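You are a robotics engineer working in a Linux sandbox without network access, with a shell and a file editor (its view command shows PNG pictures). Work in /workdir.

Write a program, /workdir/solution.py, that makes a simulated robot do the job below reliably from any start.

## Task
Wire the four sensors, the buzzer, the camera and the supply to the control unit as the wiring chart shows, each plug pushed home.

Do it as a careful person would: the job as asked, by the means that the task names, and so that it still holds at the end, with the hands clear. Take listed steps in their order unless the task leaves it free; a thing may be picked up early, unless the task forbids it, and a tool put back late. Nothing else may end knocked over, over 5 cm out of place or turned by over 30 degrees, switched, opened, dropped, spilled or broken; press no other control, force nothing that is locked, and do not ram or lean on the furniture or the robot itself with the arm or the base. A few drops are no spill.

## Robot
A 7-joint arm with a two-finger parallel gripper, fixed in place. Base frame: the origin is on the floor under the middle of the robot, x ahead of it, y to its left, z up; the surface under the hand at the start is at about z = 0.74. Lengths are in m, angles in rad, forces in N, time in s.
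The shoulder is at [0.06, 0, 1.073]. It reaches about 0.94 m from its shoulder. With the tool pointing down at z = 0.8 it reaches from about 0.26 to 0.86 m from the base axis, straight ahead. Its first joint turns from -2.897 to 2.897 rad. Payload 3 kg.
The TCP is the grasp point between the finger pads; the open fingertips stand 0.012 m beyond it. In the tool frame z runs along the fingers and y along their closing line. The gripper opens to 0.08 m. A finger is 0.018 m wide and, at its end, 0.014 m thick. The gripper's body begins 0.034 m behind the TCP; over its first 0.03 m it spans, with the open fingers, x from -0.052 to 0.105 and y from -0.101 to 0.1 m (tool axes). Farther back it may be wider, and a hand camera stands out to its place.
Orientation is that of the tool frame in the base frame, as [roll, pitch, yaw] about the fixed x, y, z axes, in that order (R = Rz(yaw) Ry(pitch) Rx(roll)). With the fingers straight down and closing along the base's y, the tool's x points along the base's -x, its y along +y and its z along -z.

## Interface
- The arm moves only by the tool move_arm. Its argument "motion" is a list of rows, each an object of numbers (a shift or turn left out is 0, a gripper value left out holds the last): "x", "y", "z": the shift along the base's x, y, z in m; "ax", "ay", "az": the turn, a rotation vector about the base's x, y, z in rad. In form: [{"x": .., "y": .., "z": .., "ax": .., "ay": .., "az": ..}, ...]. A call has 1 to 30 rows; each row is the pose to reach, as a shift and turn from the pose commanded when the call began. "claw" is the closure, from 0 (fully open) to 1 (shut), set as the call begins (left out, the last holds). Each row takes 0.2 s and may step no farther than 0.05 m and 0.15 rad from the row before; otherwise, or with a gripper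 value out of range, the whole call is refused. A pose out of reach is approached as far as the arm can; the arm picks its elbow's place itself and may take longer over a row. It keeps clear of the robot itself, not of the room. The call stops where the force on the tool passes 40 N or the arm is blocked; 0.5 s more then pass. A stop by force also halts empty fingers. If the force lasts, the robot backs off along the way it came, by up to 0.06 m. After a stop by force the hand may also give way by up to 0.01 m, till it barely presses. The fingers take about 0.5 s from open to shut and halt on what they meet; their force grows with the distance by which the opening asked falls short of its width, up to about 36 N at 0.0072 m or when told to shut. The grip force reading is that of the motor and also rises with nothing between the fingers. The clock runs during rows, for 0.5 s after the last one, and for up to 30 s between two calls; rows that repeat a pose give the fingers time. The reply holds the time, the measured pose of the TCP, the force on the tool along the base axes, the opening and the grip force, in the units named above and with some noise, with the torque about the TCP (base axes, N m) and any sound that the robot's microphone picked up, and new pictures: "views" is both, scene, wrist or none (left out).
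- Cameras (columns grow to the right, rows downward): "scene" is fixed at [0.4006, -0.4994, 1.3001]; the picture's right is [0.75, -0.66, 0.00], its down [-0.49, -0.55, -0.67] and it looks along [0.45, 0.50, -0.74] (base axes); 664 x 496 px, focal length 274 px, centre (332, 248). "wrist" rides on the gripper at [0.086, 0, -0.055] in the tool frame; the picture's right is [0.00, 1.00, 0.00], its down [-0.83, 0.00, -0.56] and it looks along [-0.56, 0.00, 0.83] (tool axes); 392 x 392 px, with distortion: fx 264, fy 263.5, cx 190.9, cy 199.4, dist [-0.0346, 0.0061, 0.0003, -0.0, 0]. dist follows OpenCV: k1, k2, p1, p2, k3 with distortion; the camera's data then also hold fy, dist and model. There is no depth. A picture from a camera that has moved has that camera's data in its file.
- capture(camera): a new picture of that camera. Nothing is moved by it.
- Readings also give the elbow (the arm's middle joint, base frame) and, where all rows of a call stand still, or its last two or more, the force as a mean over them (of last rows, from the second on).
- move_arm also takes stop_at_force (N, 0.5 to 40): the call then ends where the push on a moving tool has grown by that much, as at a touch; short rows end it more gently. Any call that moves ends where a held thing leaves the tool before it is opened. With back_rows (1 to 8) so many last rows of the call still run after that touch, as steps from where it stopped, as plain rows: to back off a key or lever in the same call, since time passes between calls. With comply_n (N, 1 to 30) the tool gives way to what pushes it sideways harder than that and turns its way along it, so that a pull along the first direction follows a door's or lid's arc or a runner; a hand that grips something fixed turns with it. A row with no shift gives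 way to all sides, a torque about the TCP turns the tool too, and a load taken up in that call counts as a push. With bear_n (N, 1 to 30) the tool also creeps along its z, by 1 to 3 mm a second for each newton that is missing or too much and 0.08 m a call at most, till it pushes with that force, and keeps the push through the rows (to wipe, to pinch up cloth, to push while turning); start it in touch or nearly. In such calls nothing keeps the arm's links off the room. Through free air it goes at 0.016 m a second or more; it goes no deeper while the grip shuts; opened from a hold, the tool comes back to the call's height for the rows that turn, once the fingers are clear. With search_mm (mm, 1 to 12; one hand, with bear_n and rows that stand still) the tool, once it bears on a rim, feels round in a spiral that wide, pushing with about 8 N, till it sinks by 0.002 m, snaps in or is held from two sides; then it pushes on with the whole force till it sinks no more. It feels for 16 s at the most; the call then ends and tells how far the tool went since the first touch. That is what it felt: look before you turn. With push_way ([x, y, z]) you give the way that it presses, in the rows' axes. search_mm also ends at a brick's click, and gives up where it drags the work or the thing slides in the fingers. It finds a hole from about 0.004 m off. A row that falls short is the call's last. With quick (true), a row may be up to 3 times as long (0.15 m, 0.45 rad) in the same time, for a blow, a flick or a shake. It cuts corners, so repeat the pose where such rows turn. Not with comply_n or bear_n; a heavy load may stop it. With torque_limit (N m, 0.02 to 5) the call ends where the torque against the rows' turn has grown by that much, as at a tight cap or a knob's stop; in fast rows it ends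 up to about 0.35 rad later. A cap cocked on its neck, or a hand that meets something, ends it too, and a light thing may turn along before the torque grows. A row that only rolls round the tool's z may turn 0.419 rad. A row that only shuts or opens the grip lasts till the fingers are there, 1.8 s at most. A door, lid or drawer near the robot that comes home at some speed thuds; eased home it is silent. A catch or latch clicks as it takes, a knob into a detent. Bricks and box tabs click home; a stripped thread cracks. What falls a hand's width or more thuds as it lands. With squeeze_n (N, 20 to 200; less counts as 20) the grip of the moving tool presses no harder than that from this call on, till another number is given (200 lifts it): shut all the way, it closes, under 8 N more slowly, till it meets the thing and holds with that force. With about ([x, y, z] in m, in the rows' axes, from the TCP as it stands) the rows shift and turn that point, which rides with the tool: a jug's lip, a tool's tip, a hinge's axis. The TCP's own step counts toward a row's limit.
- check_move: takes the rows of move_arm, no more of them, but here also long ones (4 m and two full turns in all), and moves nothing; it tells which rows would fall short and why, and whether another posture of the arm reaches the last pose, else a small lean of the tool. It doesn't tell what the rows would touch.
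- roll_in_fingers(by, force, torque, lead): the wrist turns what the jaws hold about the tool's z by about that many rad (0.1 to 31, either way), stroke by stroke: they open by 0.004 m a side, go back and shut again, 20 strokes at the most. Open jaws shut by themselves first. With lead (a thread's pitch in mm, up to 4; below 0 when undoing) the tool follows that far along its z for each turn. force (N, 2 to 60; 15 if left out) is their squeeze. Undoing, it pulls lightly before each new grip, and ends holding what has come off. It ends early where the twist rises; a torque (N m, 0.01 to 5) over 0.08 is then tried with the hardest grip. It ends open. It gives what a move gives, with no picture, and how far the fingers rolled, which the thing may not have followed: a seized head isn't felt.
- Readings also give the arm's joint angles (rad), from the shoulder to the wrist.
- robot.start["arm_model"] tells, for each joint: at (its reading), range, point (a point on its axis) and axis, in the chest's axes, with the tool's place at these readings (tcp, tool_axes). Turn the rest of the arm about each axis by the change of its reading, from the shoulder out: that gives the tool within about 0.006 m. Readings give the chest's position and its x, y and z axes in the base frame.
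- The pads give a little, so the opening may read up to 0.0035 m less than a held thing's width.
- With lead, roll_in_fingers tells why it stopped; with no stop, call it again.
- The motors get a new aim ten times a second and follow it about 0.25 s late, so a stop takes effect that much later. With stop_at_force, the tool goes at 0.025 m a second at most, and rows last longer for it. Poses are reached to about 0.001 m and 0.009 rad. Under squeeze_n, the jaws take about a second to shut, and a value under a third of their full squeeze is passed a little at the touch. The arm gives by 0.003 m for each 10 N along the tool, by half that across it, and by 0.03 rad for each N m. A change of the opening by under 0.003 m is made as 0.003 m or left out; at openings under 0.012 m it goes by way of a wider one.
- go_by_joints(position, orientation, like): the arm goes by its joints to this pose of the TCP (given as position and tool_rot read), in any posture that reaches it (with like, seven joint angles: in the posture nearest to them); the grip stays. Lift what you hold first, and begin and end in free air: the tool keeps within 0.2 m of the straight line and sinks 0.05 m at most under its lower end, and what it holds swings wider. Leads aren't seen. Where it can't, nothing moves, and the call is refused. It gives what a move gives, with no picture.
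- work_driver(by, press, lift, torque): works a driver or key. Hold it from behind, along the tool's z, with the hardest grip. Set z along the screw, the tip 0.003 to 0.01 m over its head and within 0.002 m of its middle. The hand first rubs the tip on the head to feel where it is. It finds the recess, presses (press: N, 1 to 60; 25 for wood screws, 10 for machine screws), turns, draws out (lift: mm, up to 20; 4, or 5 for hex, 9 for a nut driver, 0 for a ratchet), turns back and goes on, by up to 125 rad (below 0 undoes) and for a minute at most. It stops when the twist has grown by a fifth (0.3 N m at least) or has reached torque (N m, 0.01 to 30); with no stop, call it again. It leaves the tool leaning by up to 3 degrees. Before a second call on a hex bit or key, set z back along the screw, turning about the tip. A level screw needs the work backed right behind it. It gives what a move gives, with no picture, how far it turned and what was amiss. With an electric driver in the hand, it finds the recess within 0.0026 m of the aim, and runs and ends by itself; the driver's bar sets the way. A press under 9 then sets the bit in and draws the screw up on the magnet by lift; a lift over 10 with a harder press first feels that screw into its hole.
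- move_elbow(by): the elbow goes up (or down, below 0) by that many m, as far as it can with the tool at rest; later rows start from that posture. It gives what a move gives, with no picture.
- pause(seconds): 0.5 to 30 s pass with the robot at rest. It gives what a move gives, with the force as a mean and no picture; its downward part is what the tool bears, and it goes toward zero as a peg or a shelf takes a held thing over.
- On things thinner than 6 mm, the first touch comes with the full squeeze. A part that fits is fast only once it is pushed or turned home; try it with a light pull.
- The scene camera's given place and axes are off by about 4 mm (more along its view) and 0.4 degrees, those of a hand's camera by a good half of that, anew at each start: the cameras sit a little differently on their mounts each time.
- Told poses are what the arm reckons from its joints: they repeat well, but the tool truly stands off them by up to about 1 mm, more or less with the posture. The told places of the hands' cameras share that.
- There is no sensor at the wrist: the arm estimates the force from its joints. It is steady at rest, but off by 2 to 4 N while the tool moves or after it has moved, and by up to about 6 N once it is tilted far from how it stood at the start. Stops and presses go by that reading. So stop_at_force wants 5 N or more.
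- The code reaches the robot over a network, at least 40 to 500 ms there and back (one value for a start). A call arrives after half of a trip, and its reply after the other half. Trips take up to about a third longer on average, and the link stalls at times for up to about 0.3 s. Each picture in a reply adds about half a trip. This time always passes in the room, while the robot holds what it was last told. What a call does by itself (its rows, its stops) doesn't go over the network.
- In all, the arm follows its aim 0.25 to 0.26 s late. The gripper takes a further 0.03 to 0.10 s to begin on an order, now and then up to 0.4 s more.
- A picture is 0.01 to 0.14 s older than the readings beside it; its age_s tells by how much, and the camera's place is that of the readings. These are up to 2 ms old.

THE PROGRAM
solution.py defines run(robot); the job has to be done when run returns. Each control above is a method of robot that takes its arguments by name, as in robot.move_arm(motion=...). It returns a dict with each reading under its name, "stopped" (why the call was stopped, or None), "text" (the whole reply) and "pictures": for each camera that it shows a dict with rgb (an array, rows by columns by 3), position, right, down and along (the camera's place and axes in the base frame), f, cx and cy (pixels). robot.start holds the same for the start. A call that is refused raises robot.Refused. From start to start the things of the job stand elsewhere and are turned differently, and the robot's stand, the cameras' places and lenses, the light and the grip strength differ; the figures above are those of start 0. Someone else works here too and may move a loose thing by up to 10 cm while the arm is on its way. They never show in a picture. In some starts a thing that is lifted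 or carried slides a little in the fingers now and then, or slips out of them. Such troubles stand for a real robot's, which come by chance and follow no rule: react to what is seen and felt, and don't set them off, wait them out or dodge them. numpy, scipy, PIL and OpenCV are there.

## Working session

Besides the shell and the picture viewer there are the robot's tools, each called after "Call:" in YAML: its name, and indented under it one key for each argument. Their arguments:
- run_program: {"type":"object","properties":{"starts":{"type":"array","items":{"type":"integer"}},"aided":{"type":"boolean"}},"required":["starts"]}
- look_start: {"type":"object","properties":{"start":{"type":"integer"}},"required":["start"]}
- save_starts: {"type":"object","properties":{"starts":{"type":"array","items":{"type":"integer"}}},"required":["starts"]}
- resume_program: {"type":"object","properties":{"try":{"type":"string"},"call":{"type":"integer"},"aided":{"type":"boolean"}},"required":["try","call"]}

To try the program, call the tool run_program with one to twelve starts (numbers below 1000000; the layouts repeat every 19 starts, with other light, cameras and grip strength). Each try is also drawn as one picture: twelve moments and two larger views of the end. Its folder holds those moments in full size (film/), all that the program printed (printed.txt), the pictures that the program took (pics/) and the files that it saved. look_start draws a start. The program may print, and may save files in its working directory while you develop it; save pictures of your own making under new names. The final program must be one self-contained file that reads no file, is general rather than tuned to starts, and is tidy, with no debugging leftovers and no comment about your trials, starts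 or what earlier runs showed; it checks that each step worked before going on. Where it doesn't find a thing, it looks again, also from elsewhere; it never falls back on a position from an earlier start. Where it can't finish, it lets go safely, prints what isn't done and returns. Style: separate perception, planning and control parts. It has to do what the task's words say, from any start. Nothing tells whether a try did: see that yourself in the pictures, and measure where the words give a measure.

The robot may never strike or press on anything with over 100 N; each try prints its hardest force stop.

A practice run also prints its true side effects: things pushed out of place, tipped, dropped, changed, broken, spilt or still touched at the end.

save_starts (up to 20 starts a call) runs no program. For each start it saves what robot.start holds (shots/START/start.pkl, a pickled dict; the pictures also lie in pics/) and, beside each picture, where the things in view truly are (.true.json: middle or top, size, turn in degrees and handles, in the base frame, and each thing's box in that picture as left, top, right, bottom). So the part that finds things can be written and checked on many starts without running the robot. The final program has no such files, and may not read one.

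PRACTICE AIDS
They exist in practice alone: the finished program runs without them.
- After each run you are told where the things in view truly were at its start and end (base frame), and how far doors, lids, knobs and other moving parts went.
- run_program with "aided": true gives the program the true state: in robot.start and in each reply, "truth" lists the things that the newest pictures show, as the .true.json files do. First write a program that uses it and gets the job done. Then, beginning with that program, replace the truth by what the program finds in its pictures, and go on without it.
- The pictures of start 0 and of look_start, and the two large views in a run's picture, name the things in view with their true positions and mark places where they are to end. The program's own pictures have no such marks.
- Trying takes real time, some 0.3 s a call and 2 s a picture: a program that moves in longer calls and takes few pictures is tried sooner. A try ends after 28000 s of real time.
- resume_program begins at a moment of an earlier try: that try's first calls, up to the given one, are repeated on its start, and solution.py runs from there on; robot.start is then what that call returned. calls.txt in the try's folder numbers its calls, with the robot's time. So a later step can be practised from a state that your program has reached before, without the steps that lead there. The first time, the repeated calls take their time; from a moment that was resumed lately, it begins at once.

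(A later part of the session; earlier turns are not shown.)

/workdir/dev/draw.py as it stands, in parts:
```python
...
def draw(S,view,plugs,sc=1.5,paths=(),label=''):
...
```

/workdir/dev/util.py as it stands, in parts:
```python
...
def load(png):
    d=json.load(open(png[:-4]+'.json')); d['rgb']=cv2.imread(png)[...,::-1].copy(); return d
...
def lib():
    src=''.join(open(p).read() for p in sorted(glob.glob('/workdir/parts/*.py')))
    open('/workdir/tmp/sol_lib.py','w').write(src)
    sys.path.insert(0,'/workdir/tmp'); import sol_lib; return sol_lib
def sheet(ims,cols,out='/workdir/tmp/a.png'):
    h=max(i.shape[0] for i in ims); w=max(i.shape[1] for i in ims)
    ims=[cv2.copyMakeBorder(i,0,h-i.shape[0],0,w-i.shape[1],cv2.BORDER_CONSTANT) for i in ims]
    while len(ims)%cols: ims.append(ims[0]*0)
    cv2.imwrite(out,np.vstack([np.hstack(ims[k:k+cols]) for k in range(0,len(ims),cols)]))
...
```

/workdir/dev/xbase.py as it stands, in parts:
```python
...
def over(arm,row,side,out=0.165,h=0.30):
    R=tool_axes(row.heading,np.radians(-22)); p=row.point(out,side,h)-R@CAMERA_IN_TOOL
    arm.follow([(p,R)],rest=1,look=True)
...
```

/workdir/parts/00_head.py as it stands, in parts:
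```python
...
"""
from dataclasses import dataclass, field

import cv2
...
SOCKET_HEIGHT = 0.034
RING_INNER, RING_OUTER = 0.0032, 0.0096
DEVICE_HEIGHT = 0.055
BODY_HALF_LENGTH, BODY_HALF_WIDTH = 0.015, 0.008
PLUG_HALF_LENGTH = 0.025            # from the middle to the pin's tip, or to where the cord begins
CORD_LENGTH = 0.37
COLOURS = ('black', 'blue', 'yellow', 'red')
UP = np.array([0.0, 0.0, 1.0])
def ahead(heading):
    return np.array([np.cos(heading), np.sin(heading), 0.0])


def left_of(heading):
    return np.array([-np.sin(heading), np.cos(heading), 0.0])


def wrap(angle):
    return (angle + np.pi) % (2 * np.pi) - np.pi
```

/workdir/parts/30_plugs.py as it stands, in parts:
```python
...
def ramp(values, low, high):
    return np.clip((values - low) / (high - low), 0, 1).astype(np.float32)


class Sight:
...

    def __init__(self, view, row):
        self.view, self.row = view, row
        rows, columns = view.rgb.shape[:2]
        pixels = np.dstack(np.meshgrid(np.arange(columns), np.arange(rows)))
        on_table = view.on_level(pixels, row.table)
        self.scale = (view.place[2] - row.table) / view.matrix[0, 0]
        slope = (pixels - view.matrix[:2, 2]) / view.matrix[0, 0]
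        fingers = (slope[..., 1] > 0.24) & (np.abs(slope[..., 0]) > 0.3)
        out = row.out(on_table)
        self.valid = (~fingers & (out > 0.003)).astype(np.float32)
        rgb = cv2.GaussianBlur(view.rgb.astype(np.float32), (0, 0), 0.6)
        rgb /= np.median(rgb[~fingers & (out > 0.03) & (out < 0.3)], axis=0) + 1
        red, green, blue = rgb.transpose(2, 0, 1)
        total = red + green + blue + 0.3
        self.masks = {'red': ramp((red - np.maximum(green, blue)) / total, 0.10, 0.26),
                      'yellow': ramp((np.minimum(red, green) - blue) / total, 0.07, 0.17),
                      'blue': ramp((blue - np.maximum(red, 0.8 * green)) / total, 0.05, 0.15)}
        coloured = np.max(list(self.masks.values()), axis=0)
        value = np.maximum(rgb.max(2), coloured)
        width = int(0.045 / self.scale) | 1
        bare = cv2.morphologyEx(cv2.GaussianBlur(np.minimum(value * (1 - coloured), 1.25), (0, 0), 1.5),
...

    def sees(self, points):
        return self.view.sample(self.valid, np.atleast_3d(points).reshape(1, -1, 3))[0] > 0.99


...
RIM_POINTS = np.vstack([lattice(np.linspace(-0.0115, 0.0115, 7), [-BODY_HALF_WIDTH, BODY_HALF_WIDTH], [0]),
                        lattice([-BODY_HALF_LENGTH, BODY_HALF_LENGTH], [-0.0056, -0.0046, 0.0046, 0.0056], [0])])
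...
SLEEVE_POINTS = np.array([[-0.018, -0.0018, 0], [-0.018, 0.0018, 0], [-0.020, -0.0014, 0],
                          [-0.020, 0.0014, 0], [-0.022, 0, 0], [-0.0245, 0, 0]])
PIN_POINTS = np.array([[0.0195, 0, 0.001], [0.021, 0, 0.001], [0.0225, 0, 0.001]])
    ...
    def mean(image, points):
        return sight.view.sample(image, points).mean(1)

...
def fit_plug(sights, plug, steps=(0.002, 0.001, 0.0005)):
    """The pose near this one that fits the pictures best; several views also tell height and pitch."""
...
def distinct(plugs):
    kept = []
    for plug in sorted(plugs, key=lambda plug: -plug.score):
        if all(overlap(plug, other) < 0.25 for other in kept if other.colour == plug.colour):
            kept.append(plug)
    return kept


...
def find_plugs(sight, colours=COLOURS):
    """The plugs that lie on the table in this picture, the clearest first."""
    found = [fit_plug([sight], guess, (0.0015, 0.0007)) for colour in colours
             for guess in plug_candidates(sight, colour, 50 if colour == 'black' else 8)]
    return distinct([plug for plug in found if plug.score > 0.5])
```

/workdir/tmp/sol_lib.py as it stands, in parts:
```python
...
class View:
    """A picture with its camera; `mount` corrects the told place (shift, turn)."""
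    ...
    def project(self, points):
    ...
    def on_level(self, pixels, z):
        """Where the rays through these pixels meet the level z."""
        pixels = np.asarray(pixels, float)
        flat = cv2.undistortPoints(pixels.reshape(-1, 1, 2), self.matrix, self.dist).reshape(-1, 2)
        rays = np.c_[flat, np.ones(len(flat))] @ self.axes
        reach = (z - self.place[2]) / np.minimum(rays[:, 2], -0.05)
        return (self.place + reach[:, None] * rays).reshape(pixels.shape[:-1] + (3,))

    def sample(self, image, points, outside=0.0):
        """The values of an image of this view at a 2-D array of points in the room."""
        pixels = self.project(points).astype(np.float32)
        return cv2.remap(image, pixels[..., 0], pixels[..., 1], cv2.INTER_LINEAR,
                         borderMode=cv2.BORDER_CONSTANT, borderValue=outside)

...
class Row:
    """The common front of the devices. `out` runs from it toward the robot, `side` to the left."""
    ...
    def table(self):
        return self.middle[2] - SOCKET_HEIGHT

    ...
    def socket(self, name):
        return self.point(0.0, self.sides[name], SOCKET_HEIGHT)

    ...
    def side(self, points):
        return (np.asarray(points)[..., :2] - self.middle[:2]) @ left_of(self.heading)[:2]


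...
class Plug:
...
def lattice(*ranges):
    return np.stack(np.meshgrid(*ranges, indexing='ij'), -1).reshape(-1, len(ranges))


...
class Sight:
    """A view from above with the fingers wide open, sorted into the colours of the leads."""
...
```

View /workdir/tmp/a.png

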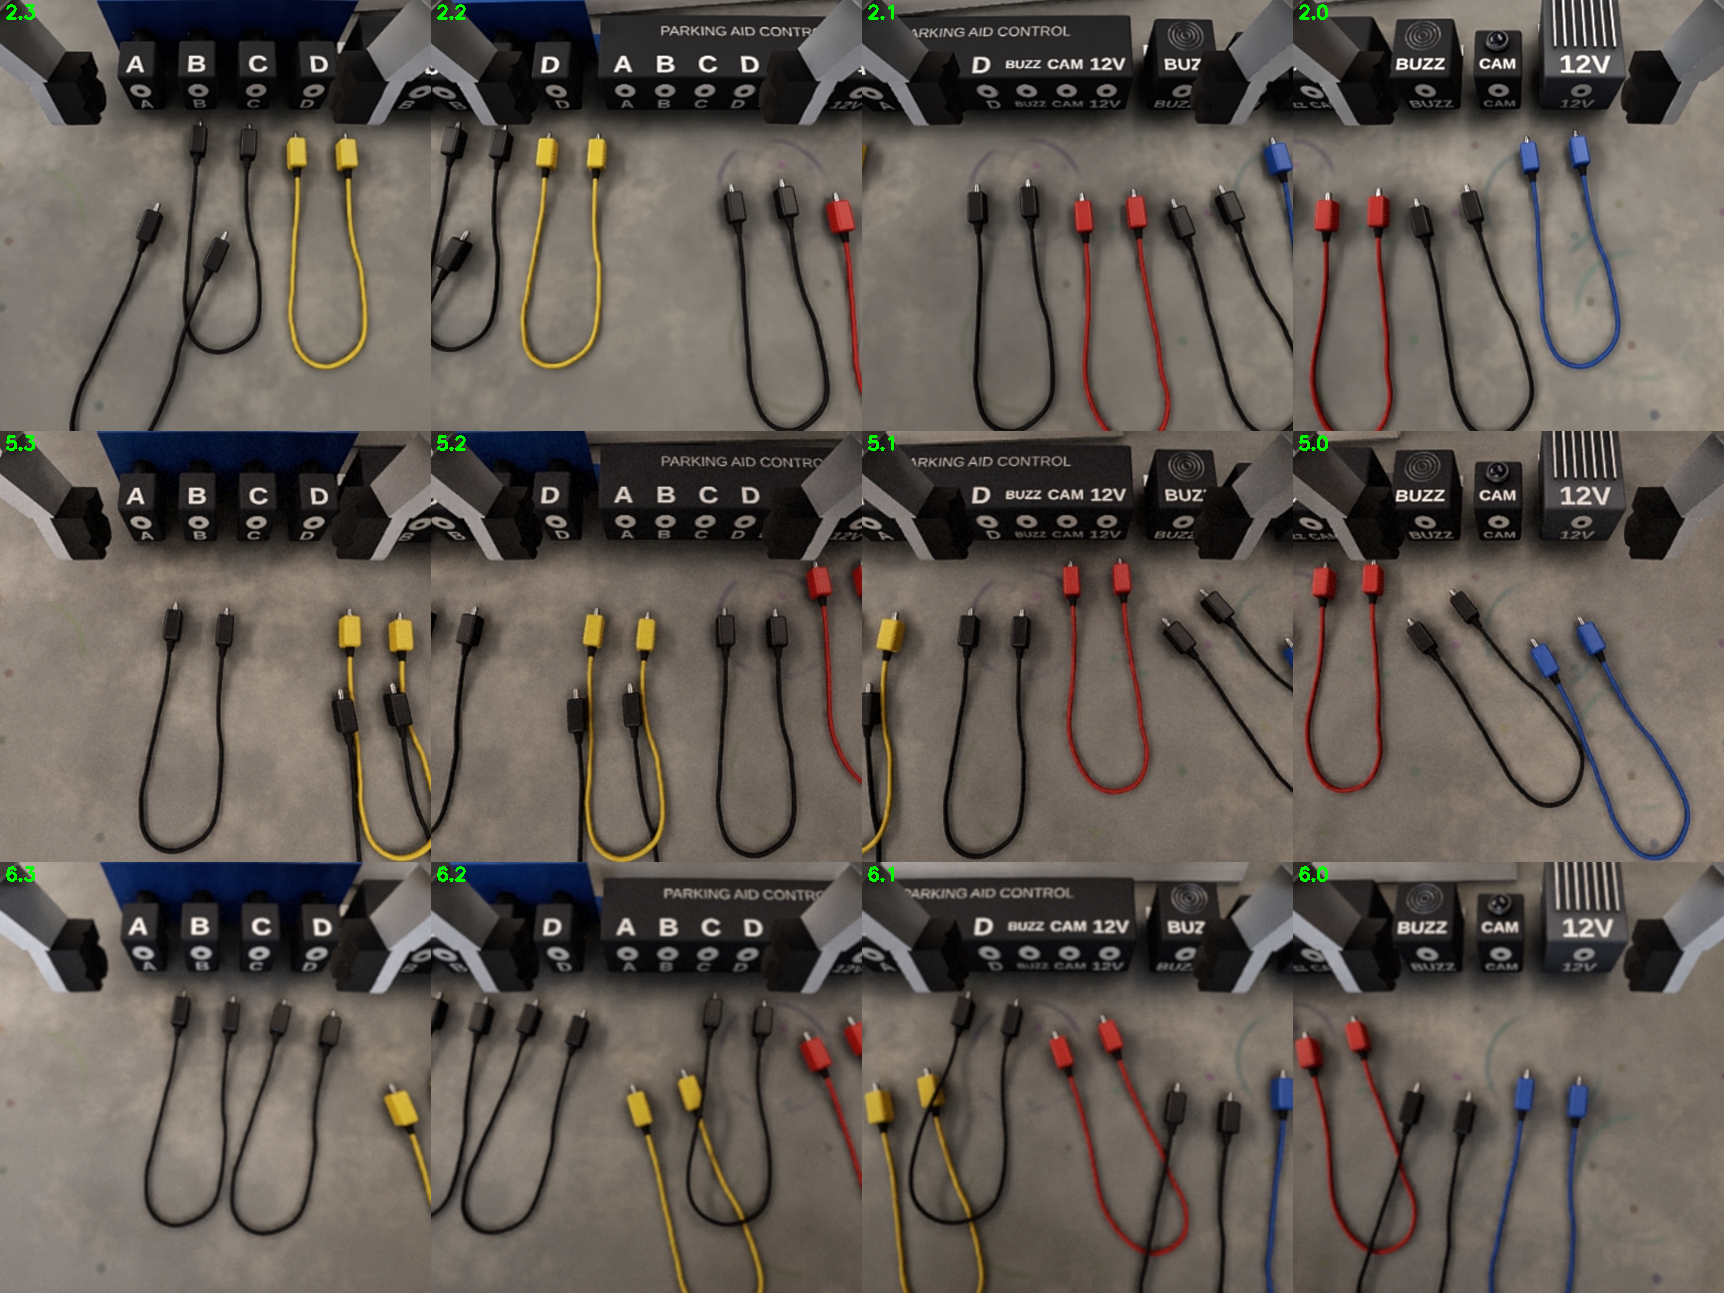

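```bash
cd /workdir && python3 - <<'E'
import pickle
T=pickle.load(open('runs/007_start2/over.pkl','rb'))
for k in (0,2,3):
    print(k,[ (t['name'],t['centre'][:2]) for t in T[k][1]])
print(T[3][1][0],T[3][1][1])
E
cat runs/006_start0/log.txt | cut -c1-700 | head -40
```

```text
0 [('black lead', [0.018, 0.634]), ('black plug', [0.111, 0.713]), ('black plug', [0.137, 0.65]), ('black lead', [0.136, 0.643]), ('black plug', [0.204, 0.743]), ('black plug', [0.237, 0.705]), ('black lead', [0.301, 0.389]), ('black plug', [0.355, 0.495]), ('black plug', [0.394, 0.464]), ('black lead', [0.448, 0.234]), ('black plug', [0.482, 0.348]), ('black plug', [0.526, 0.324]), ('blue lead', [0.549, 0.214]), ('blue plug', [0.6, 0.321]), ('blue plug', [0.64, 0.291]), ('yellow lead', [0.197, 0.566])]
2 [('black lead', [0.018, 0.634]), ('black plug', [0.111, 0.713]), ('black plug', [0.137, 0.65]), ('black lead', [0.136, 0.643]), ('black plug', [0.204, 0.743]), ('black plug', [0.237, 0.705]), ('black lead', [0.301, 0.389]), ('black plug', [0.355, 0.495]), ('black plug', [0.394, 0.464]), ('black lead', [0.448, 0.234]), ('black plug', [0.482, 0.348]), ('black plug', [0.526, 0.324]), ('blue lead', [0.549, 0.214]), ('blue plug', [0.6, 0.321]), ('blue plug', [0.64, 0.291]), ('yellow lead', [0.197, 0.566])]
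3 [('black lead', [0.018, 0.634]), ('black plug', [0.111, 0.713]), ('black plug', [0.137, 0.65]), ('black lead', [0.136, 0.643]), ('black plug', [0.204, 0.743]), ('black plug', [0.237, 0.705]), ('black lead', [0.301, 0.389]), ('black plug', [0.355, 0.495]), ('black plug', [0.394, 0.464]), ('black lead', [0.448, 0.234]), ('black plug', [0.482, 0.348]), ('black plug', [0.526, 0.324]), ('blue lead', [0.549, 0.214]), ('blue plug', [0.6, 0.321]), ('blue plug', [0.64, 0.291]), ('yellow lead', [0.197, 0.566])]
{'name': 'black lead', 'centre': [0.018, 0.634, 0.744], 'corners': [[-0.034, 0.584, 0.742], [0.116, 0.642, 0.749], [0.091, 0.703, 0.748], [-0.057, 0.628, 0.742]], 'top_z': 0.749} {'name': 'black plug', 'centre': [0.111, 0.713, 0.748], 'size': [0.016, 0.016, 0.05], 'yaw': -63.0, 'tilt': 90, 'foot_top_z': [0.74, 0.756]}
[ 0.709  -0.0593  0.7747] -0.050220878607067754 [ 1.9  2.3  2.4 -0.5 -0.3 -1.6] 14
pick {'name': 'black plug', 'centre': [0.619, -0.238, 0.748], 'size': [0.016, 0.016, 0.05], 'yaw': -73.0, 'tilt': 90, 'foot_top_z': [0.74, 0.756]}
down {'stopped': None, 't': 18.8, 'position': [0.6098, -0.2408, 0.7581], 'wrist_force': [-1.9, 1.5, 1.7], 'gripper_width': 0.0304, 'grip_force': 0.0}
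grip {'stopped': None, 't': 20.3, 'position': [0.6098, -0.2408, 0.7582], 'wrist_force': [-1.2, 0.8, 1.8], 'mean force': [-1.39, 0.77, 1.69], 'gripper_width': 0.0151, 'grip_force': 35.9}
0.1 [{'name': 'black plug', 'centre': [0.619, -0.238, 0.831], 'size': [0.016, 0.016, 0.05], 'yaw': -72.0, 'tilt': 90, 'foot_top_z': [0.823, 0.839]}, {'name': 'black plug', 'centre': [0.634, -0.285, 0.748], 'size': [0.016, 0.016, 0.05], 'yaw': -73.0, 'tilt': 90, 'foot_top_z': [0.74, 0.756]}]
0.2 [{'name': 'blue plug', 'centre': [0.526, -0.379, 0.748], 'size': [0.016, 0.016, 0.05], 'yaw': -113.0, 'tilt': 90, 'foot_top_z': [0.74, 0.756]}, {'name': 'yellow plug', 'centre': [0.646, -0.009, 0.748], 'size': [0.016, 0.016, 0.05], 'yaw': -76.0, 'tilt': 90, 'foot_top_z': [0.74, 0.756]}]
0.3 [{'name': 'black plug', 'centre': [0.618, -0.238, 1.03], 'size': [0.016, 0.016, 0.05], 'yaw': -72.0, 'tilt': 90, 'foot_top_z': [1.022, 1.039]}, {'name': 'black plug', 'centre': [0.639, -0.297, 0.753], 'size': [0.016, 0.016, 0.05], 'yaw': 170.0, 'tilt': 69, 'foot_top_z': [0.737, 0.77]}]
0.42 [{'name': 'black plug', 'centre': [0.619, -0.238, 1.151], 'size': [0.016, 0.016, 0.05], 'yaw': -72.0, 'tilt': 90, 'foot_top_z': [1.143, 1.159]}, {'name': 'black plug', 'centre': [0.478, -0.225, 0.783], 'size': [0.016, 0.016, 0.05], 'yaw': 82.0, 'tilt': 13, 'foot_top_z': [0.756, 0.81]}]
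0.3 [{'name': 'black plug', 'centre': [0.619, 0.121, 1.031], 'size': [0.016, 0.016, 0.05], 'yaw': -90.0, 'tilt': 90, 'foot_top_z': [1.023, 1.039]}, {'name': 'black plug', 'centre': [0.542, 0.114, 0.759], 'size': [0.016, 0.016, 0.05], 'yaw': 81.0, 'tilt': 72, 'foot_top_z': [0.743, 0.775]}]
0.2 [{'name': 'black plug', 'centre': [0.619, 0.121, 0.931], 'size': [0.016, 0.016, 0.05], 'yaw': -90.0, 'tilt': 90, 'foot_top_z': [0.923, 0.939]}, {'name': 'black plug', 'centre': [0.541, 0.117, 0.752], 'size': [0.016, 0.016, 0.05], 'yaw': -110.0, 'tilt': 94, 'foot_top_z': [0.742, 0.762]}]
0.1 [{'name': 'black plug', 'centre': [0.619, 0.121, 0.83], 'size': [0.016, 0.016, 0.05], 'yaw': -90.0, 'tilt': 90, 'foot_top_z': [0.822, 0.839]}, {'name': 'black plug', 'centre': [0.541, 0.117, 0.752], 'size': [0.016, 0.016, 0.05], 'yaw': -134.0, 'tilt': 94, 'foot_top_z': [0.742, 0.763]}]
pre {'stopped': None, 't': 40.0, 'position': [0.6671, 0.1204, 0.7838], 'wrist_force': [-1.0, -1.0, 0.7], 'mean force': [-0.81, -0.85, 0.65], 'gripper_width': 0.0151, 'grip_force': 35.9}
aim [0.6672 0.1207 0.7842]
push {'stopped': 'stopped in row 2: it sank and bears again, or is held from two sides; the commanded pose is now the measured one', 't': 44.3, 'position': [0.6856, 0.1202, 0.7844], 'wrist_force': [-2.2, -0.2, 3.0], 'mean force': [-9.48, -0.91, 2.11], 'gripper_width': 0.0151, 'grip_force': 36.5, 'the tool went since the first touch': [0.0071, -0.0001, 0.0004], 'heard': 'snap', 'stopped in row 2': 'it sank and bears again, or is held from two sides; the commanded pose is now the measured one'}
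, 3.14]
wrist_force: [-2.2, -0.2, 3.0]
mean force: [-9.48, -0.91, 2.11]
wrist_torque: [-0.1, -0.02, -0.07]
gripper_width: 0.0151
grip_force: 36.5
joint angles: [-0.066, 0.684, 0.232, 1.965, -0.508, 0.361, 0.569]
elbow: [0.323, 0.002, 1.2672]
joints allow a turn about the tool's z of: [2.443, -4.538]
the tool went since the first touch: [0.0071, -0.0001, 0.0004]
chest position: [0.0001, 0.0001, 1.0731]
chest axes: [[1.0, 0.0, 0.0001], [0.0, 1.0, 0.0], [-0.0001, 0.0, 1.0]]
heard: snap
stopped in row 2: it sank and bears again, or is held from two sides; the commanded pose is now the measured one
0.02359901051254898 -0.0004990402836894947
still {'stopped': None, 't': 45.3, 'position': [0.6856, 0.1202, 0.7844], 'wrist_force': [-1.0, -0.2, 1.8], 'mean force': [-1.07, -0.16, 1.81], 'gripper_width': 0.0151, 'grip_force': 35.4}
open {'stopped': None, 't': 46.5, 'position': [0.6854, 0.1201, 0.7844], 'wrist_force': [-1.8, -0.3, 1.3], 'mean force': [-1.88, -0.39, 1.24], 'gripper_width': 0.0221, 'grip_force': 0.1}
up {'stopped': None, 't': 48.1, 'position': [0.6858, 0.1194, 0.8442], 'wrist_force': [-0.3, 0.9, 0.5], 'gripper_width': 0.0221, 'grip_force': 0.0}
[{'name': 'black plug', 'centre': [0.538, 0.25, 0.748], 'size': [0.016, 0.016, 0.05], 'yaw': -88.0, 'tilt': 90, 'foot_top_z': [0.74, 0.756]}, {'name': 'black plug', 'centre': [0.54, 0.2, 0.748], 'size': [0.016, 0.016, 0.05], 'yaw': -88.0, 'tilt': 90, 'foot_top_z': [0.74, 0.756]}, {'name': 'black plug', 'centre': [0.576, 0.144, 0.748], 'size': [0.016, 0.016, 0.05], 'yaw': -101.0, 'tilt': 90, 'foot_top_z': [0.74, 0.756]}, {'name': 'black plug', 'centre': [0.567, 0.094, 0.748], 'size': [0.016, 0.016, 0.05], 'yaw': -97.0, 'tilt': 90, 'foot_top_z': [0.74, 0.756]}, {'name': 'black plug', 'centre': [0.632, -0.061, 0.748], 'size': [0.016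, 0.016, 0.05], 'yaw': -115.0, 'tilt': 88, 'foot_top_z': [0.74,
pick {'name': 'black plug', 'centre': [0.629, -0.101, 0.748], 'size': [0.016, 0.016, 0.05], 'yaw': -95.0, 'tilt': 90, 'foot_top_z': [0.74, 0.756]}
down {'stopped': None, 't': 53.6, 'position': [0.6193, -0.1004, 0.7576], 'wrist_force': [-1.5, 0.3, 1.7], 'gripper_width': 0.0302, 'grip_force': 0.1}
grip {'stopped': None, 't': 55.0, 'position': [0.6192, -0.1003, 0.7575], 'wrist_force': [0.0, -0.4, 0.7], 'mean force': [-0.26, -0.37, 0.97], 'gripper_width': 0.0151, 'grip_force': 36.5}
pre {'stopped': None, 't': 58.4, 'position': [0.6674, -0.0185, 0.781], 'wrist_force': [-1.1, 0.4, 1.1], 'mean force': [-0.77, 0.23, 0.97], 'gripper_width': 0.0151, 'grip_force': 36.2}
aim [ 0.6671 -0.0183  0.7815]
push {'stopped': 'stopped in row 2: it sank and bears again, or is held from two sides; the commanded pose is now the measured one', 't': 64.8, 'position': [0.6844, -0.0219, 0.7843], 'wrist_force': [-2.7, -1.4, 2.9], 'mean force': [-9.8, -0.83, 2.53], 'gripper_width': 0.0151, 'grip_force': 36.2, 'the tool went since the first touch': [0.0096, -0.0031, 0.0032], 'heard': 'snap', 'stopped in row 2': 'it sank and bears again, or is held from two sides; the commanded pose is now the measured one'}
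181, 3.14]
```

```bash
cd /workdir && cat > parts/40_cords.py <<'E'

# ---------------------------------------------------------------------------
# Perception: cords
# ---------------------------------------------------------------------------

CORD_STEP = 0.005
LOST = 30.0                 # the cost of a run of cord that the picture does not support at all


def cord_start(sight, plug):
    """Where the cord leaves this plug and which way, as it appears on the level of the table."""
    tail, beyond = sight.view.on_level(sight.view.project([plug.tail, plug.tail - 0.01 * plug.axis]),
                                       sight.row.table + CORD_RADIUS)
    return np.r_[tail[:2], np.arctan2(*(beyond - tail)[1::-1])]


def grow_cord(sight, plug, length, beam=1200):
    """Grow smooth curves from the plug's tail along cord of its colour.

    Returns for each step the curves' ends (x, y, heading), their costs and their parents.
    """
    hidden = np.max([mask for colour, mask in sight.masks.items() if colour != plug.colour], axis=0)
    misfit = (1 - sight.masks[plug.colour]) * (1 - 0.65 * np.maximum(hidden, 0.6 * (1 - sight.valid)))
    misfit = cv2.GaussianBlur(misfit, (0, 0), 0.7)
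    bends = np.radians([-26, -17, -10, -4, 0, 4, 10, 17, 26])
    nudges = lattice([-0.0015, 0, 0.0015], [-0.0015, 0, 0.0015], [-0.15, 0, 0.15])
    steps = [(cord_start(sight, plug) + nudges, np.zeros(len(nudges)), None)]
    for _ in range(int(length / CORD_STEP)):
        ends, costs, _ = steps[-1]
        heading = ends[:, None, 2] + bends
        run = CORD_STEP * np.stack([np.cos(heading), np.sin(heading), 0 * heading], -1)
        tips = np.c_[ends[:, :2], np.full(len(ends), sight.row.table + CORD_RADIUS)][:, None] + run
        seen = (sight.view.sample(misfit, tips, 0.6) + sight.view.sample(misfit, tips - run / 2, 0.6)) / 2
        grown = (costs[:, None] + 1.5 * seen ** 2 + 2.0 * bends ** 2).ravel()
        states = np.dstack([tips[..., :2], heading]).reshape(-1, 3)
        order = np.argsort(grown)
        cells = np.round(states[order] / [0.0015, 0.0015, 0.1]).astype(np.int64) @ [1 << 24, 1 << 12, 1]
        kept = order[np.sort(np.unique(cells, return_index=True)[1])[:beam]]
        steps.append((states[kept], grown[kept], kept // len(bends)))
    return steps


def curve_to(sight, steps, step, index):
    points = []
    for ends, _, parents in steps[step::-1]:
        points.append([*ends[index, :2], sight.row.table + CORD_RADIUS])
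        index = None if parents is None else parents[index]
    return np.array(points[::-1])


def link_costs(sight, plug, others):
    """For each other plug, how badly the picture fits one cord from this plug to it, and that cord."""
    steps = grow_cord(sight, plug, CORD_LENGTH + 0.03)
    links = []
    for other in others:
        goal, best = cord_start(sight, other), (LOST, None)
        for step in range(int((CORD_LENGTH - 0.06) / CORD_STEP), len(steps)):
            ends, costs, _ = steps[step]
            total = (costs + np.sum(((ends[:, :2] - goal[:2]) / 0.005) ** 2, axis=1)
                     + (wrap(ends[:, 2] - goal[2] - np.pi) / 0.4) ** 2
                     + ((step * CORD_STEP - CORD_LENGTH) / 0.015) ** 2)
            if total.min() < best[0]:
                best = (total.min(), curve_to(sight, steps, step, total.argmin()))
        links.append(best)
    return links
E
sed -i 's/^CORD_LENGTH = 0.37/CORD_LENGTH, CORD_RADIUS = 0.37, 0.002/' parts/00_head.py
cat > tmp/t7.py <<'E'
import sys,time; sys.path.insert(0,'dev')
from util import *; from draw import draw
S=lib()
ims=[]
np.set_printoptions(precision=1,suppress=True,linewidth=150)
for s in [2,4,5,6,12,14,16,22,35,37]:
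    mid,hd,sides,mount=pickle.load(open(f'runs/007_start{s}/row.pkl','rb')); row=S.Row(mid,hd,sides)
    T=pickle.load(open(f'runs/007_start{s}/over.pkl','rb'))
    TP=[S.Plug('black',np.array(t['centre']),np.radians(t['yaw']+90)) for t in T[1][1] if t['name']=='black plug']
    sights=[S.Sight(S.View(p,mount),row) for p,_ in T[:4]]
    out=[];t0=time.time();paths={k:[] for k in range(4)}
    for i,p in enumerate(TP):
        k=int(np.argmin([abs(row.side(si.view.place)-row.side(p.middle)) for si in sights]))
        L=S.link_costs(sights[k],p,TP)
        c=np.array([l[0] for l in L]); m=i^1
        out.append(f"{c[m]:.1f}/{np.delete(c,[m,i]).min():.0f}/{0 if L[m][1] is None else (len(L[m][1])-1)*5}")
        if L[m][1] is not None: paths[k].append(L[m][1])
    print(s,out,round(time.time()-t0,1))
    if s in(2,12,14): ims+=[draw(S,sights[k].view,[],1.1,paths[k]) for k in (3,2,1,0)]
sheet(ims,4)
E
python3 tmp/t7.py
```

```text
2 ['30.0/30/0', '30.0/30/0', '2.3/30/385', '2.3/30/385', '1.7/30/380', '1.7/30/380', '4.5/30/380', '4.5/30/380'] 1.4
4 ['2.4/30/385', '2.3/30/380', '30.0/30/0', '30.0/30/0', '2.4/30/385', '2.5/30/385', '3.0/30/380', '3.4/30/380'] 1.5
5 ['1.9/30/380', '1.9/30/380', '30.0/30/0', '30.0/30/0', '1.8/30/380', '1.8/30/380', '1.9/30/380', '1.9/30/380'] 1.5
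6 ['1.9/6/380', '2.0/5/380', '2.2/7/380', '1.8/5/380', '2.5/30/380', '4.1/30/390', '30.0/30/0', '30.0/30/0'] 1.4
12 ['2.6/6/380', '2.5/30/380', '30.0/6/0', '6.8/30/375', '3.9/30/390', '3.0/15/385', '30.0/17/0', '30.0/30/0'] 1.5
14 ['30.0/30/0', '30.0/30/0', '30.0/30/0', '30.0/30/0', '1.9/30/380', '2.4/30/385', '1.6/30/375', '1.9/30/380'] 1.4
16 ['30.0/30/0', '30.0/30/0', '30.0/30/0', '30.0/30/0', '1.8/30/380', '2.3/30/380', '30.0/30/0', '30.0/30/0'] 1.4
22 ['2.2/30/380', '2.4/30/385', '3.4/30/380', '3.5/30/375', '30.0/30/0', '2.9/30/385', '10.8/30/335', '12.0/30/335'] 1.4
35 ['30.0/30/0', '30.0/30/0', '30.0/30/0', '30.0/30/0', '1.8/30/380', '1.7/30/380', '30.0/30/0', '30.0/30/0'] 1.5
37 ['1.8/30/380', '1.8/30/375', '7.4/30/370', '30.0/30/0', '1.9/30/380', '1.7/30/380', '5.4/30/380', '4.3/30/380'] 1.4
```

View /workdir/tmp/a.png

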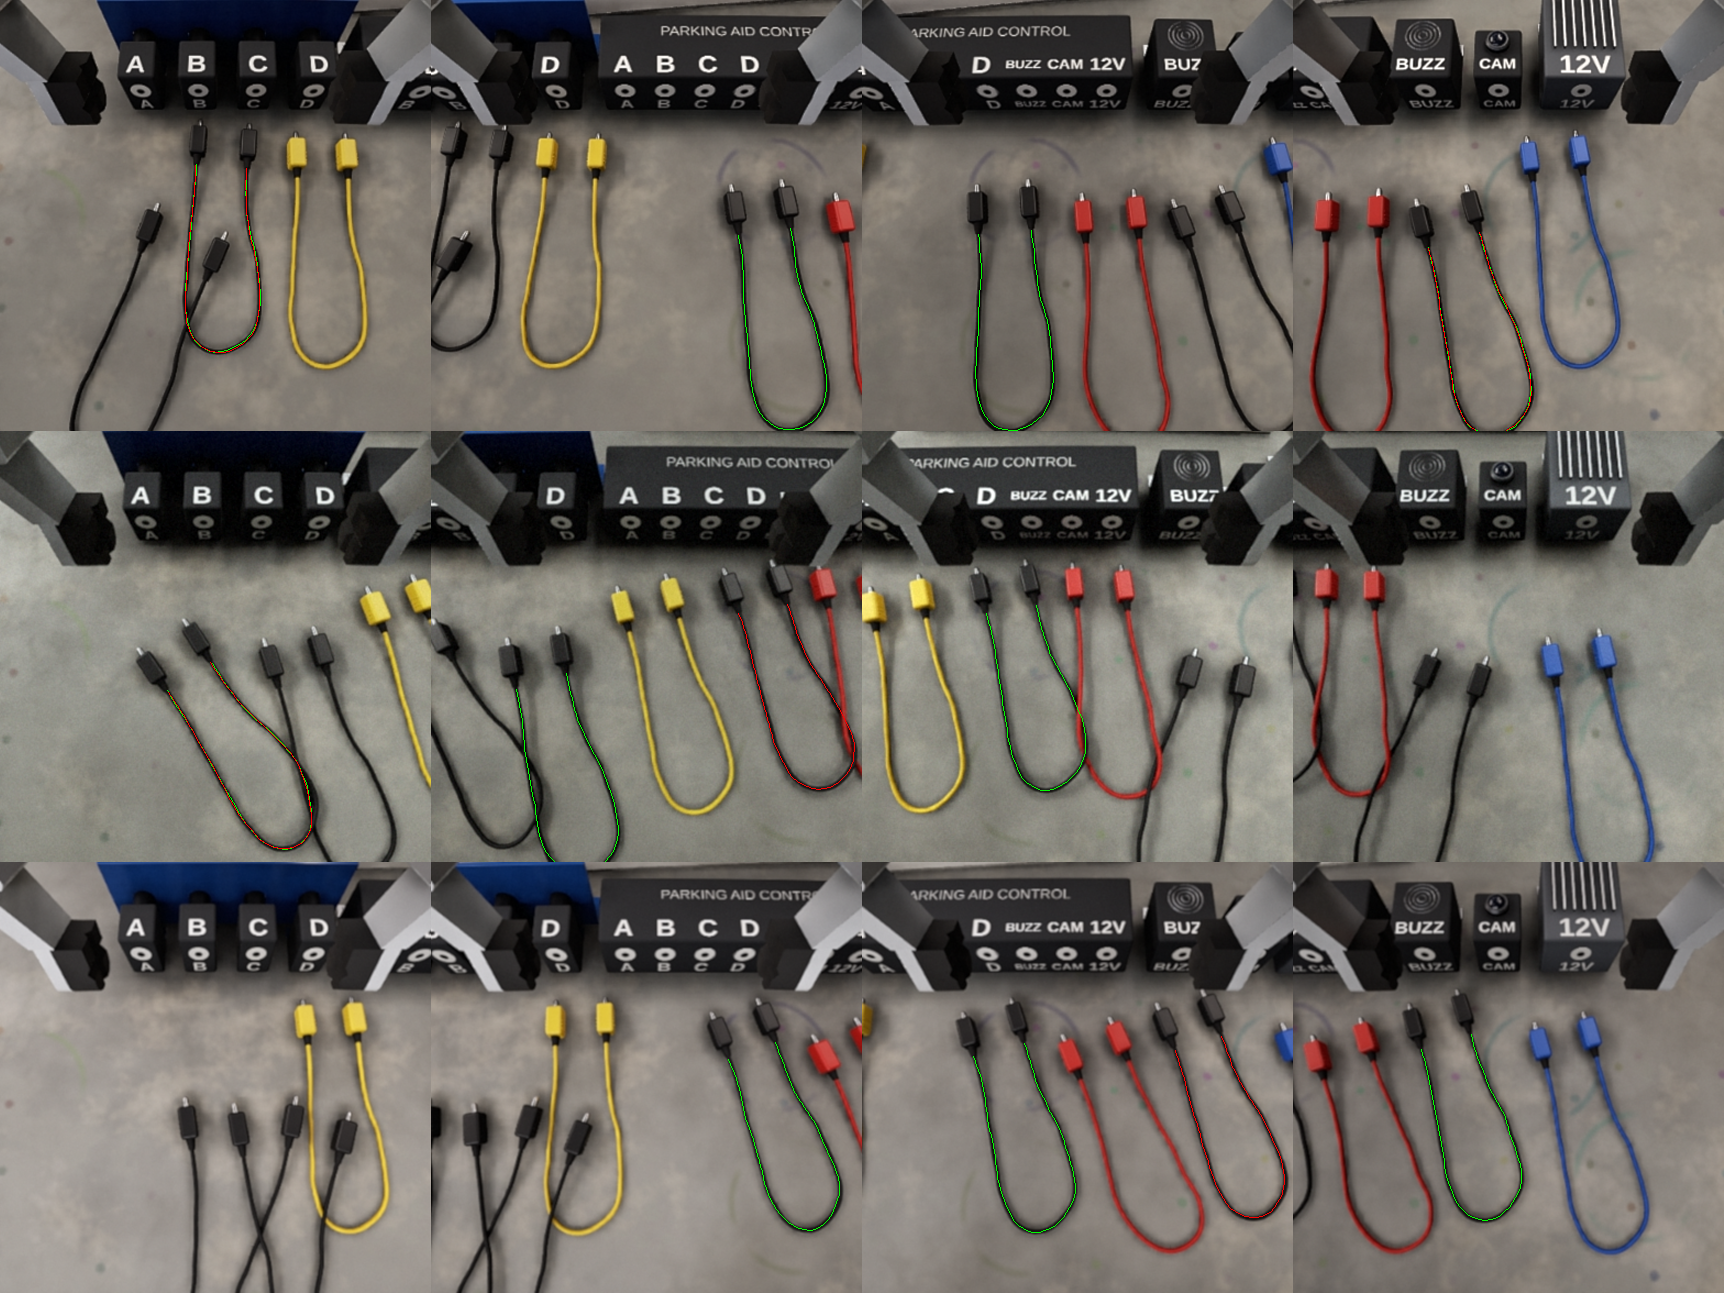

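```bash
cd /workdir && sed -i 's/^CORD_LENGTH, CORD_RADIUS = 0.37/CORD_LENGTH, CORD_RADIUS = 0.38/' parts/00_head.py && python3 - <<'E'
import re
p='parts/00_head.py'; s=open(p).read()
s=s.replace("DEVICE_HEIGHT = 0.055\n","DEVICE_HEIGHT = 0.056\n")
s=s.replace("COLOURS = (","CAMERA_IN_TOOL = np.array([0.086, 0.0, -0.055])\nFINGER_HALF_WIDTH, FINGER_THICKNESS, FINGER_TIP = 0.009, 0.014, 0.012\nCOLOURS = (")
s=s.replace("from dataclasses import dataclass, field\n","import itertools\nfrom dataclasses import dataclass, field, replace\n")
open(p,'w').write(s)
p='parts/30_plugs.py'; s=open(p).read()
s=s.replace("""    def __init__(self, view, row):
        self.view, self.row = view, row""","""    def __init__(self, view, row, seated=()):
        self.view, self.row = view, row""")
s=s.replace("""        self.valid = (~fingers & (out > 0.003)).astype(np.float32)
""","""        self.valid = (~fingers & (out > 0.003)).astype(np.float32)
        for plug in seated:
            self.valid *= 1 - self.silhouette(plug)
""")
s=s.replace("""    def sees(self, points):
        return self.view.sample(self.valid, np.atleast_3d(points).reshape(1, -1, 3))[0] > 0.99
""","""        self.things = np.max([1 - self.valid, *self.masks.values()], axis=0)

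    def silhouette(self, plug, margin=0.001):
        image = np.zeros(self.view.rgb.shape[:2], np.uint8)
        for half_length, half_width in ((BODY_HALF_LENGTH, BODY_HALF_WIDTH), (PLUG_HALF_LENGTH, 0.003)):
            corners = lattice([-1, 1], [-1, 1], [-1, 1]) * (np.array([half_length, half_width, half_width]) + margin)
            pixels = np.round(np.clip(self.view.project(plug.points(corners)), -2000, 2000)).astype(np.int32)
            cv2.fillConvexPoly(image, cv2.convexHull(pixels), 1)
        return image.astype(np.float32)

    def share_seen(self, plug):
        points = plug.points(np.vstack([1.3 * RIM_POINTS, SLEEVE_POINTS, PIN_POINTS]))
        return float(self.view.sample(self.valid, points[None]).mean())
""")
s+='''

def refit(sights, plug):
    """The plug fitted to those of the pictures that show it best."""
    shares = [sight.share_seen(plug) for sight in sights]
    return fit_plug([sight for sight, share in zip(sights, shares) if share > max(shares) - 0.1], plug)


def loose_plugs(sights, counts):
    """The clearest plugs of each colour in these pictures, at most as many as `counts` gives."""
    colours = [colour for colour in COLOURS if counts[colour]]
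    guesses = distinct([plug for sight in sights for plug in find_plugs(sight, colours)])
    found = distinct([refit(sights, plug) for plug in guesses])
    return [plug for colour in colours
            for plug in [plug for plug in found if plug.colour == colour and plug.score > 0.45][:counts[colour]]]


def clutter(sights, plug, points):
    """How surely something other than the plug fills each of these points: no view shows it empty."""
    points = points.reshape(-1, points.shape[-2], 3)
    filled = np.min([sight.view.sample(sight.things, points, 1.0) for sight in sights], axis=0)
    own = np.min([sight.view.sample(sight.silhouette(plug, 0.0015), points) for sight in sights], axis=0)
    return filled * (1 - own)
'''
open(p,'w').write(s)
E
cat >> parts/40_cords.py <<'E'


def link_table(sights, plugs):
    """The cost of joining each two plugs by one cord, in the picture that supports it best."""
    costs = np.full((len(plugs), len(plugs)), LOST)
    for i, plug in enumerate(plugs):
        for sight in sights:
            if abs(sight.row.side(sight.view.place) - sight.row.side(plug.middle)) < 0.25:
                costs[i] = np.minimum(costs[i], [cost for cost, _ in link_costs(sight, plug, plugs)])
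    return (costs + costs.T) / 2


def pairings(indices):
    """Every way to split the indices into pairs; of an odd number, one is left over."""
    if len(indices) < 2:
        return [[]]
    first, *rest = indices
    ways = [[(first, other), *way] for other in rest for way in pairings([i for i in rest if i != other])]
    return ways + (pairings(rest) if len(indices) % 2 else [])
E
cat > parts/50_grasp.py <<'E'

# ---------------------------------------------------------------------------
# Planning: the grip
# ---------------------------------------------------------------------------

def tool_axes(heading, lean=0.0, roll=0.0):
    """The tool with its fingers down and its camera facing `heading`, tipped forward by `lean`."""
    upright = np.column_stack([-ahead(heading), left_of(heading), -UP])
    return (Rotation.from_rotvec(roll * ahead(heading))
            * Rotation.from_rotvec(-lean * left_of(heading))).as_matrix() @ upright


# The underside of the gripper's body and camera, and the fingers at their usual opening, in the tool frame.
HAND_POINTS = np.vstack([lattice(np.linspace(-0.045, 0.045, 5), np.linspace(-0.1, 0.1, 15), [-0.034]),
                         lattice([0.065, 0.085, 0.105], np.linspace(-0.045, 0.045, 7), [-0.036])])
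FINGER_POINTS = lattice([-FINGER_HALF_WIDTH, 0, FINGER_HALF_WIDTH], [-0.025, -0.012, 0.012, 0.025],
                        [FINGER_TIP, 0, -0.015])


def intrusion(row, seated, position, axes):
    """How deep the hand at this pose reaches into the table, the devices or a seated plug; below 0 if clear."""
    points = position + np.vstack([HAND_POINTS, FINGER_POINTS]) @ axes.T
    out, side, height = row.out(points), row.side(points), points[:, 2] - row.table
    depths = [np.min([0.002 - out, DEVICE_HEIGHT - height, 0.39 - np.abs(side)], axis=0),
              0.02 - height[:len(HAND_POINTS)], 0.001 - height]
    for plug in seated:
        depths.append(np.min([0.042 - out, SOCKET_HEIGHT + 0.01 - height,
                              0.011 - np.abs(side - row.side(plug.middle))], axis=0))
    return np.concatenate(depths).max()


@dataclass
class Grasp:
    plug: Plug
    position: np.ndarray
    axes: np.ndarray
    opening: float
    lean: float             # of the tool against the plug's axis
    cost: float
    entry: np.ndarray       # from the grip to where the fingers come down

    def hand_for(self, middle, heading):
        """The pose of the tool that brings the held plug level to this place."""
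        axes = tool_axes(heading, self.lean)
        return middle - axes @ ((self.plug.middle - self.position) @ self.axes * [1, 0, 1]), axes


class Surroundings:
    """The room around a plug as cubes of 2 mm, along its pin, to its left and above the table."""
    PITCH = 0.002

    def __init__(self, sights, plug, others):
        table = sights[0].row.table
        self.along, self.across, self.height = (np.arange(low, high + 1e-6, self.PITCH) for low, high
                                                in ((-0.06, 0.06), (-0.036, 0.036), (0.002, 0.044)))
        cubes = lattice(self.along, self.across, self.height)
        points = Plug(plug.colour, np.r_[plug.middle[:2], table], plug.heading).points(cubes)
        shape = (len(self.along), len(self.across), len(self.height))
        self.filled = ramp(clutter(sights, plug, points.reshape(*shape, 3)), 0.3, 0.7).reshape(shape)
        for other in others:
            offset = np.abs((points - other.middle) @ np.array([other.axis, left_of(other.heading), UP]).T)
            self.filled[(offset < [BODY_HALF_LENGTH, BODY_HALF_WIDTH, BODY_HALF_WIDTH]).all(1).reshape(shape)] = 1

    def volume(self, along, across, lowest):
        """What fills the box within these bounds, in cubic millimetres."""
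        def share(values, low, high):
            return np.clip(np.minimum(values - low, high - values) / self.PITCH + 0.5, 0, 1)
        return 8 * np.einsum('ijk,i,j,k->', self.filled, share(self.along, *along),
                             share(self.across, *across), share(self.height, lowest, 1.0), optimize=True)

    def in_the_way(self, offset, opening, tip):
        """What fingers that come down here would meet, or shut in between them."""
        reach = opening / 2 + FINGER_THICKNESS + 0.001
        along = (offset - FINGER_HALF_WIDTH - 0.002, offset + FINGER_HALF_WIDTH + 0.001)
        return self.volume(along, (-reach, reach), tip)


def plan_grasps(sights, plug, others, seated):
    """Ways to grip the plug, the best first."""
    row = sights[0].row
    room = Surroundings(sights, plug, others)
    grasps = []
    for offset, opening, rise in itertools.product([-0.006, -0.009, -0.003, 0.0], [0.026, 0.021], [0.0095, 0.0115]):
        grip = plug.middle + offset * plug.axis
        blocked = room.in_the_way(offset, opening, grip[2] + rise - FINGER_TIP - row.table + 0.001)
        awkward = 25 * abs(offset + 0.006) * 4 + 0.3 * (opening < 0.025) + 0.3 * (rise > 0.01)
        for lean, roll in itertools.product(np.radians([12, 16, 7, 2]), np.radians([0, -7, 7])):
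            axes = tool_axes(plug.heading, lean, roll)
            position = grip + rise * Rotation.from_rotvec(roll * ahead(plug.heading)).apply(UP)
            cost = (blocked / 100 + awkward + 2 * abs(lean - 0.21) + 4 * abs(roll)
                    + 1000 * max(intrusion(row, seated, position, axes), 0))
            grasps.append(Grasp(plug, position, axes, opening, lean - plug.pitch, cost, np.zeros(3)))
    return sorted(grasps, key=lambda grasp: grasp.cost)
E
cat > parts/55_order.py <<'E'

# ---------------------------------------------------------------------------
# Planning: the order of the work
# ---------------------------------------------------------------------------

def wired_curve(row, sockets):
    """Roughly how the cord between two sockets will lie, as (out, side)."""
    left, right = (row.sides[name] for name in sockets)
    depth = np.sqrt(max((CORD_LENGTH / 2) ** 2 - (0.6 * (left - right)) ** 2, 0.002))
    angle = np.linspace(0, np.pi, 40)
    return np.c_[0.035 + depth * np.sin(angle), (left + right) / 2 + (left - right) / 2 * np.cos(angle)]


def covering(row, sockets, plug):
    """How much a lead wired to these sockets would get in the way of a loose plug."""
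    curve = wired_curve(row, sockets)
    gap = np.linalg.norm(curve - [row.out(plug.middle) + 0.005, row.side(plug.middle)], axis=1)
    return np.max(np.exp(-(gap / 0.028) ** 2) * np.interp(curve[:, 0], [0.05, 0.1], [3, 1]))


def best_order(row, leads, wires, handicaps):
    """The lead and the line of the chart to do next, so that later leads get covered least.

    `leads` are pairs of loose plugs; `handicaps` tell how hard each is to get at right now.
    """
    cover = [[sum(covering(row, wire[1:], plug) for plug in lead) for lead in leads] for wire in wires]
    travel = [[abs(np.mean([row.side(plug.middle) for plug in lead]) - np.mean([row.sides[n] for n in wire[1:]]))
               for lead in leads] for wire in wires]

    @functools.lru_cache(None)
    def finish(open_leads, open_wires):
        options = [(0.0, None)] if not open_leads else []
        for i, j in itertools.product(open_leads, open_wires):
            if leads[i][0].colour == wires[j][0]:
                rest = open_leads - {i}
                cost = sum(cover[j][k] for k in rest) + 15 * travel[j][i] ** 2
                cost += handicaps[i] if len(open_leads) == len(leads) else 0
                options.append((cost + finish(rest, open_wires - {j})[0], (i, j)))
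        return min(options)

    i, j = finish(frozenset(range(len(leads))), frozenset(range(len(wires))))[1]
    return leads[i], wires[j]


def first_move(row, lead, wire, handicap):
    """Which plug of the lead goes in first, and where: the left plug belongs in the left socket."""
    facing = np.arctan2(*sum(plug.axis for plug in lead)[1::-1])
    plugs = sorted(lead, key=lambda plug: -plug.middle @ left_of(facing))

    def cost(k):
        other, name = plugs[1 - k], wire[1 + k]
        return (handicap(plugs[k]) + covering(row, (name, name), other)
                + 5 * np.linalg.norm(other.tail - row.socket(name)))

    k = min((0, 1), key=cost)
    return plugs[k], wire[1 + k], plugs[1 - k]
E
sed -i 's/^import itertools/import functools\nimport itertools/' parts/00_head.py
cat > parts/60_arm.py <<'E'

# ---------------------------------------------------------------------------
# Control: the arm
# ---------------------------------------------------------------------------

def turn_between(first, second):
    return Rotation.from_matrix(second @ first.T).as_rotvec()


class Arm:
    """Moves the tool to poses of the base frame and keeps the last readings."""

    def __init__(self, robot):
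        self.robot = robot
        self.reply = robot.start

    @property
    def position(self):
        return np.array(self.reply['position'], float)

    @property
    def axes(self):
        return Rotation.from_euler('xyz', self.reply['tool_rot']).as_matrix()

    @property
    def opening(self):
        return self.reply['gripper_width']

    def motion(self, poses):
        return [dict(zip(('x', 'y', 'z', 'ax', 'ay', 'az'),
                         map(float, np.r_[position - self.position, turn_between(self.axes, axes)])))
                for position, axes in poses]

    def waypoints(self, poses, step):
        """Short steps through the poses. The hand turns by way of facing away from the robot."""
        def bearing(position, axes):
            return wrap(np.arctan2(-axes[0, 1], axes[1, 1]) - np.arctan2(position[1], position[0]))

        rows, last = [], (self.position, self.axes)
        for pose in poses:
            swing = wrap(np.arctan2(pose[0][1], pose[0][0]) - np.arctan2(last[0][1], last[0][0]))
            spin = (bearing(*pose) - bearing(*last) + swing) * UP
            tip = turn_between(last[1], Rotation.from_rotvec(-spin).as_matrix() @ pose[1])
            count = int(np.ceil(max(np.linalg.norm(pose[0] - last[0]) / step,
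                                    np.hypot(np.linalg.norm(spin), np.linalg.norm(tip)) / 0.12, 1)))
            for share in np.arange(1, count + 1) / count:
                turn = Rotation.from_rotvec(share * spin) * Rotation.from_rotvec(share * tip)
                rows.append((last[0] + share * (pose[0] - last[0]), turn.as_matrix() @ last[1]))
            last = pose
        return rows

    def move(self, *poses, step=0.04, look=False, opening=None, **options):
        """Go through the poses; tells whether the tool got to the last one without a stop."""
        if opening is not None:
            options['claw'] = 1 - opening / 0.08
        rows = self.waypoints(poses, step)
        rows.append(rows[-1])
        while rows:
            batch, rows = rows[:22], rows[22:]
            views = {'views': 'wrist'} if look and not rows else {}
            self.reply = self.robot.move_arm(motion=self.motion(batch), **views, **options)
            if self.reply['stopped'] or np.linalg.norm(self.position - batch[-1][0]) > 0.006:
                return False
            if rows and np.linalg.norm(turn_between(self.axes, batch[-1][1])) > 0.03:
                return False
        return True

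    def rise(self, height, **options):
        """Go straight up, if the tool is lower than this."""
        if self.position[2] > height - 0.003:
            return True
        return self.move((np.r_[self.position[:2], height], self.axes), step=0.02, **options)

    def set_fingers(self, opening):
        self.reply = self.robot.move_arm(motion=[{}] * 3, claw=1 - opening / 0.08)

    def reaches(self, *poses):
        rows = self.waypoints(poses, 0.2)
        rows = rows[::-1][::4][::-1]
        return not self.robot.check_move(motion=self.motion(rows)).get('would fall short')

    def picture(self):
        return self.reply['pictures'].get('wrist') or self.robot.capture(camera='wrist')['pictures']['wrist']
E
grep -n "would fall\|check_move" -r runs/005_start7/log.txt | head -5 | cut -c1-400
```

```text
grep: runs/005_start7/log.txt: No such file or directory
```

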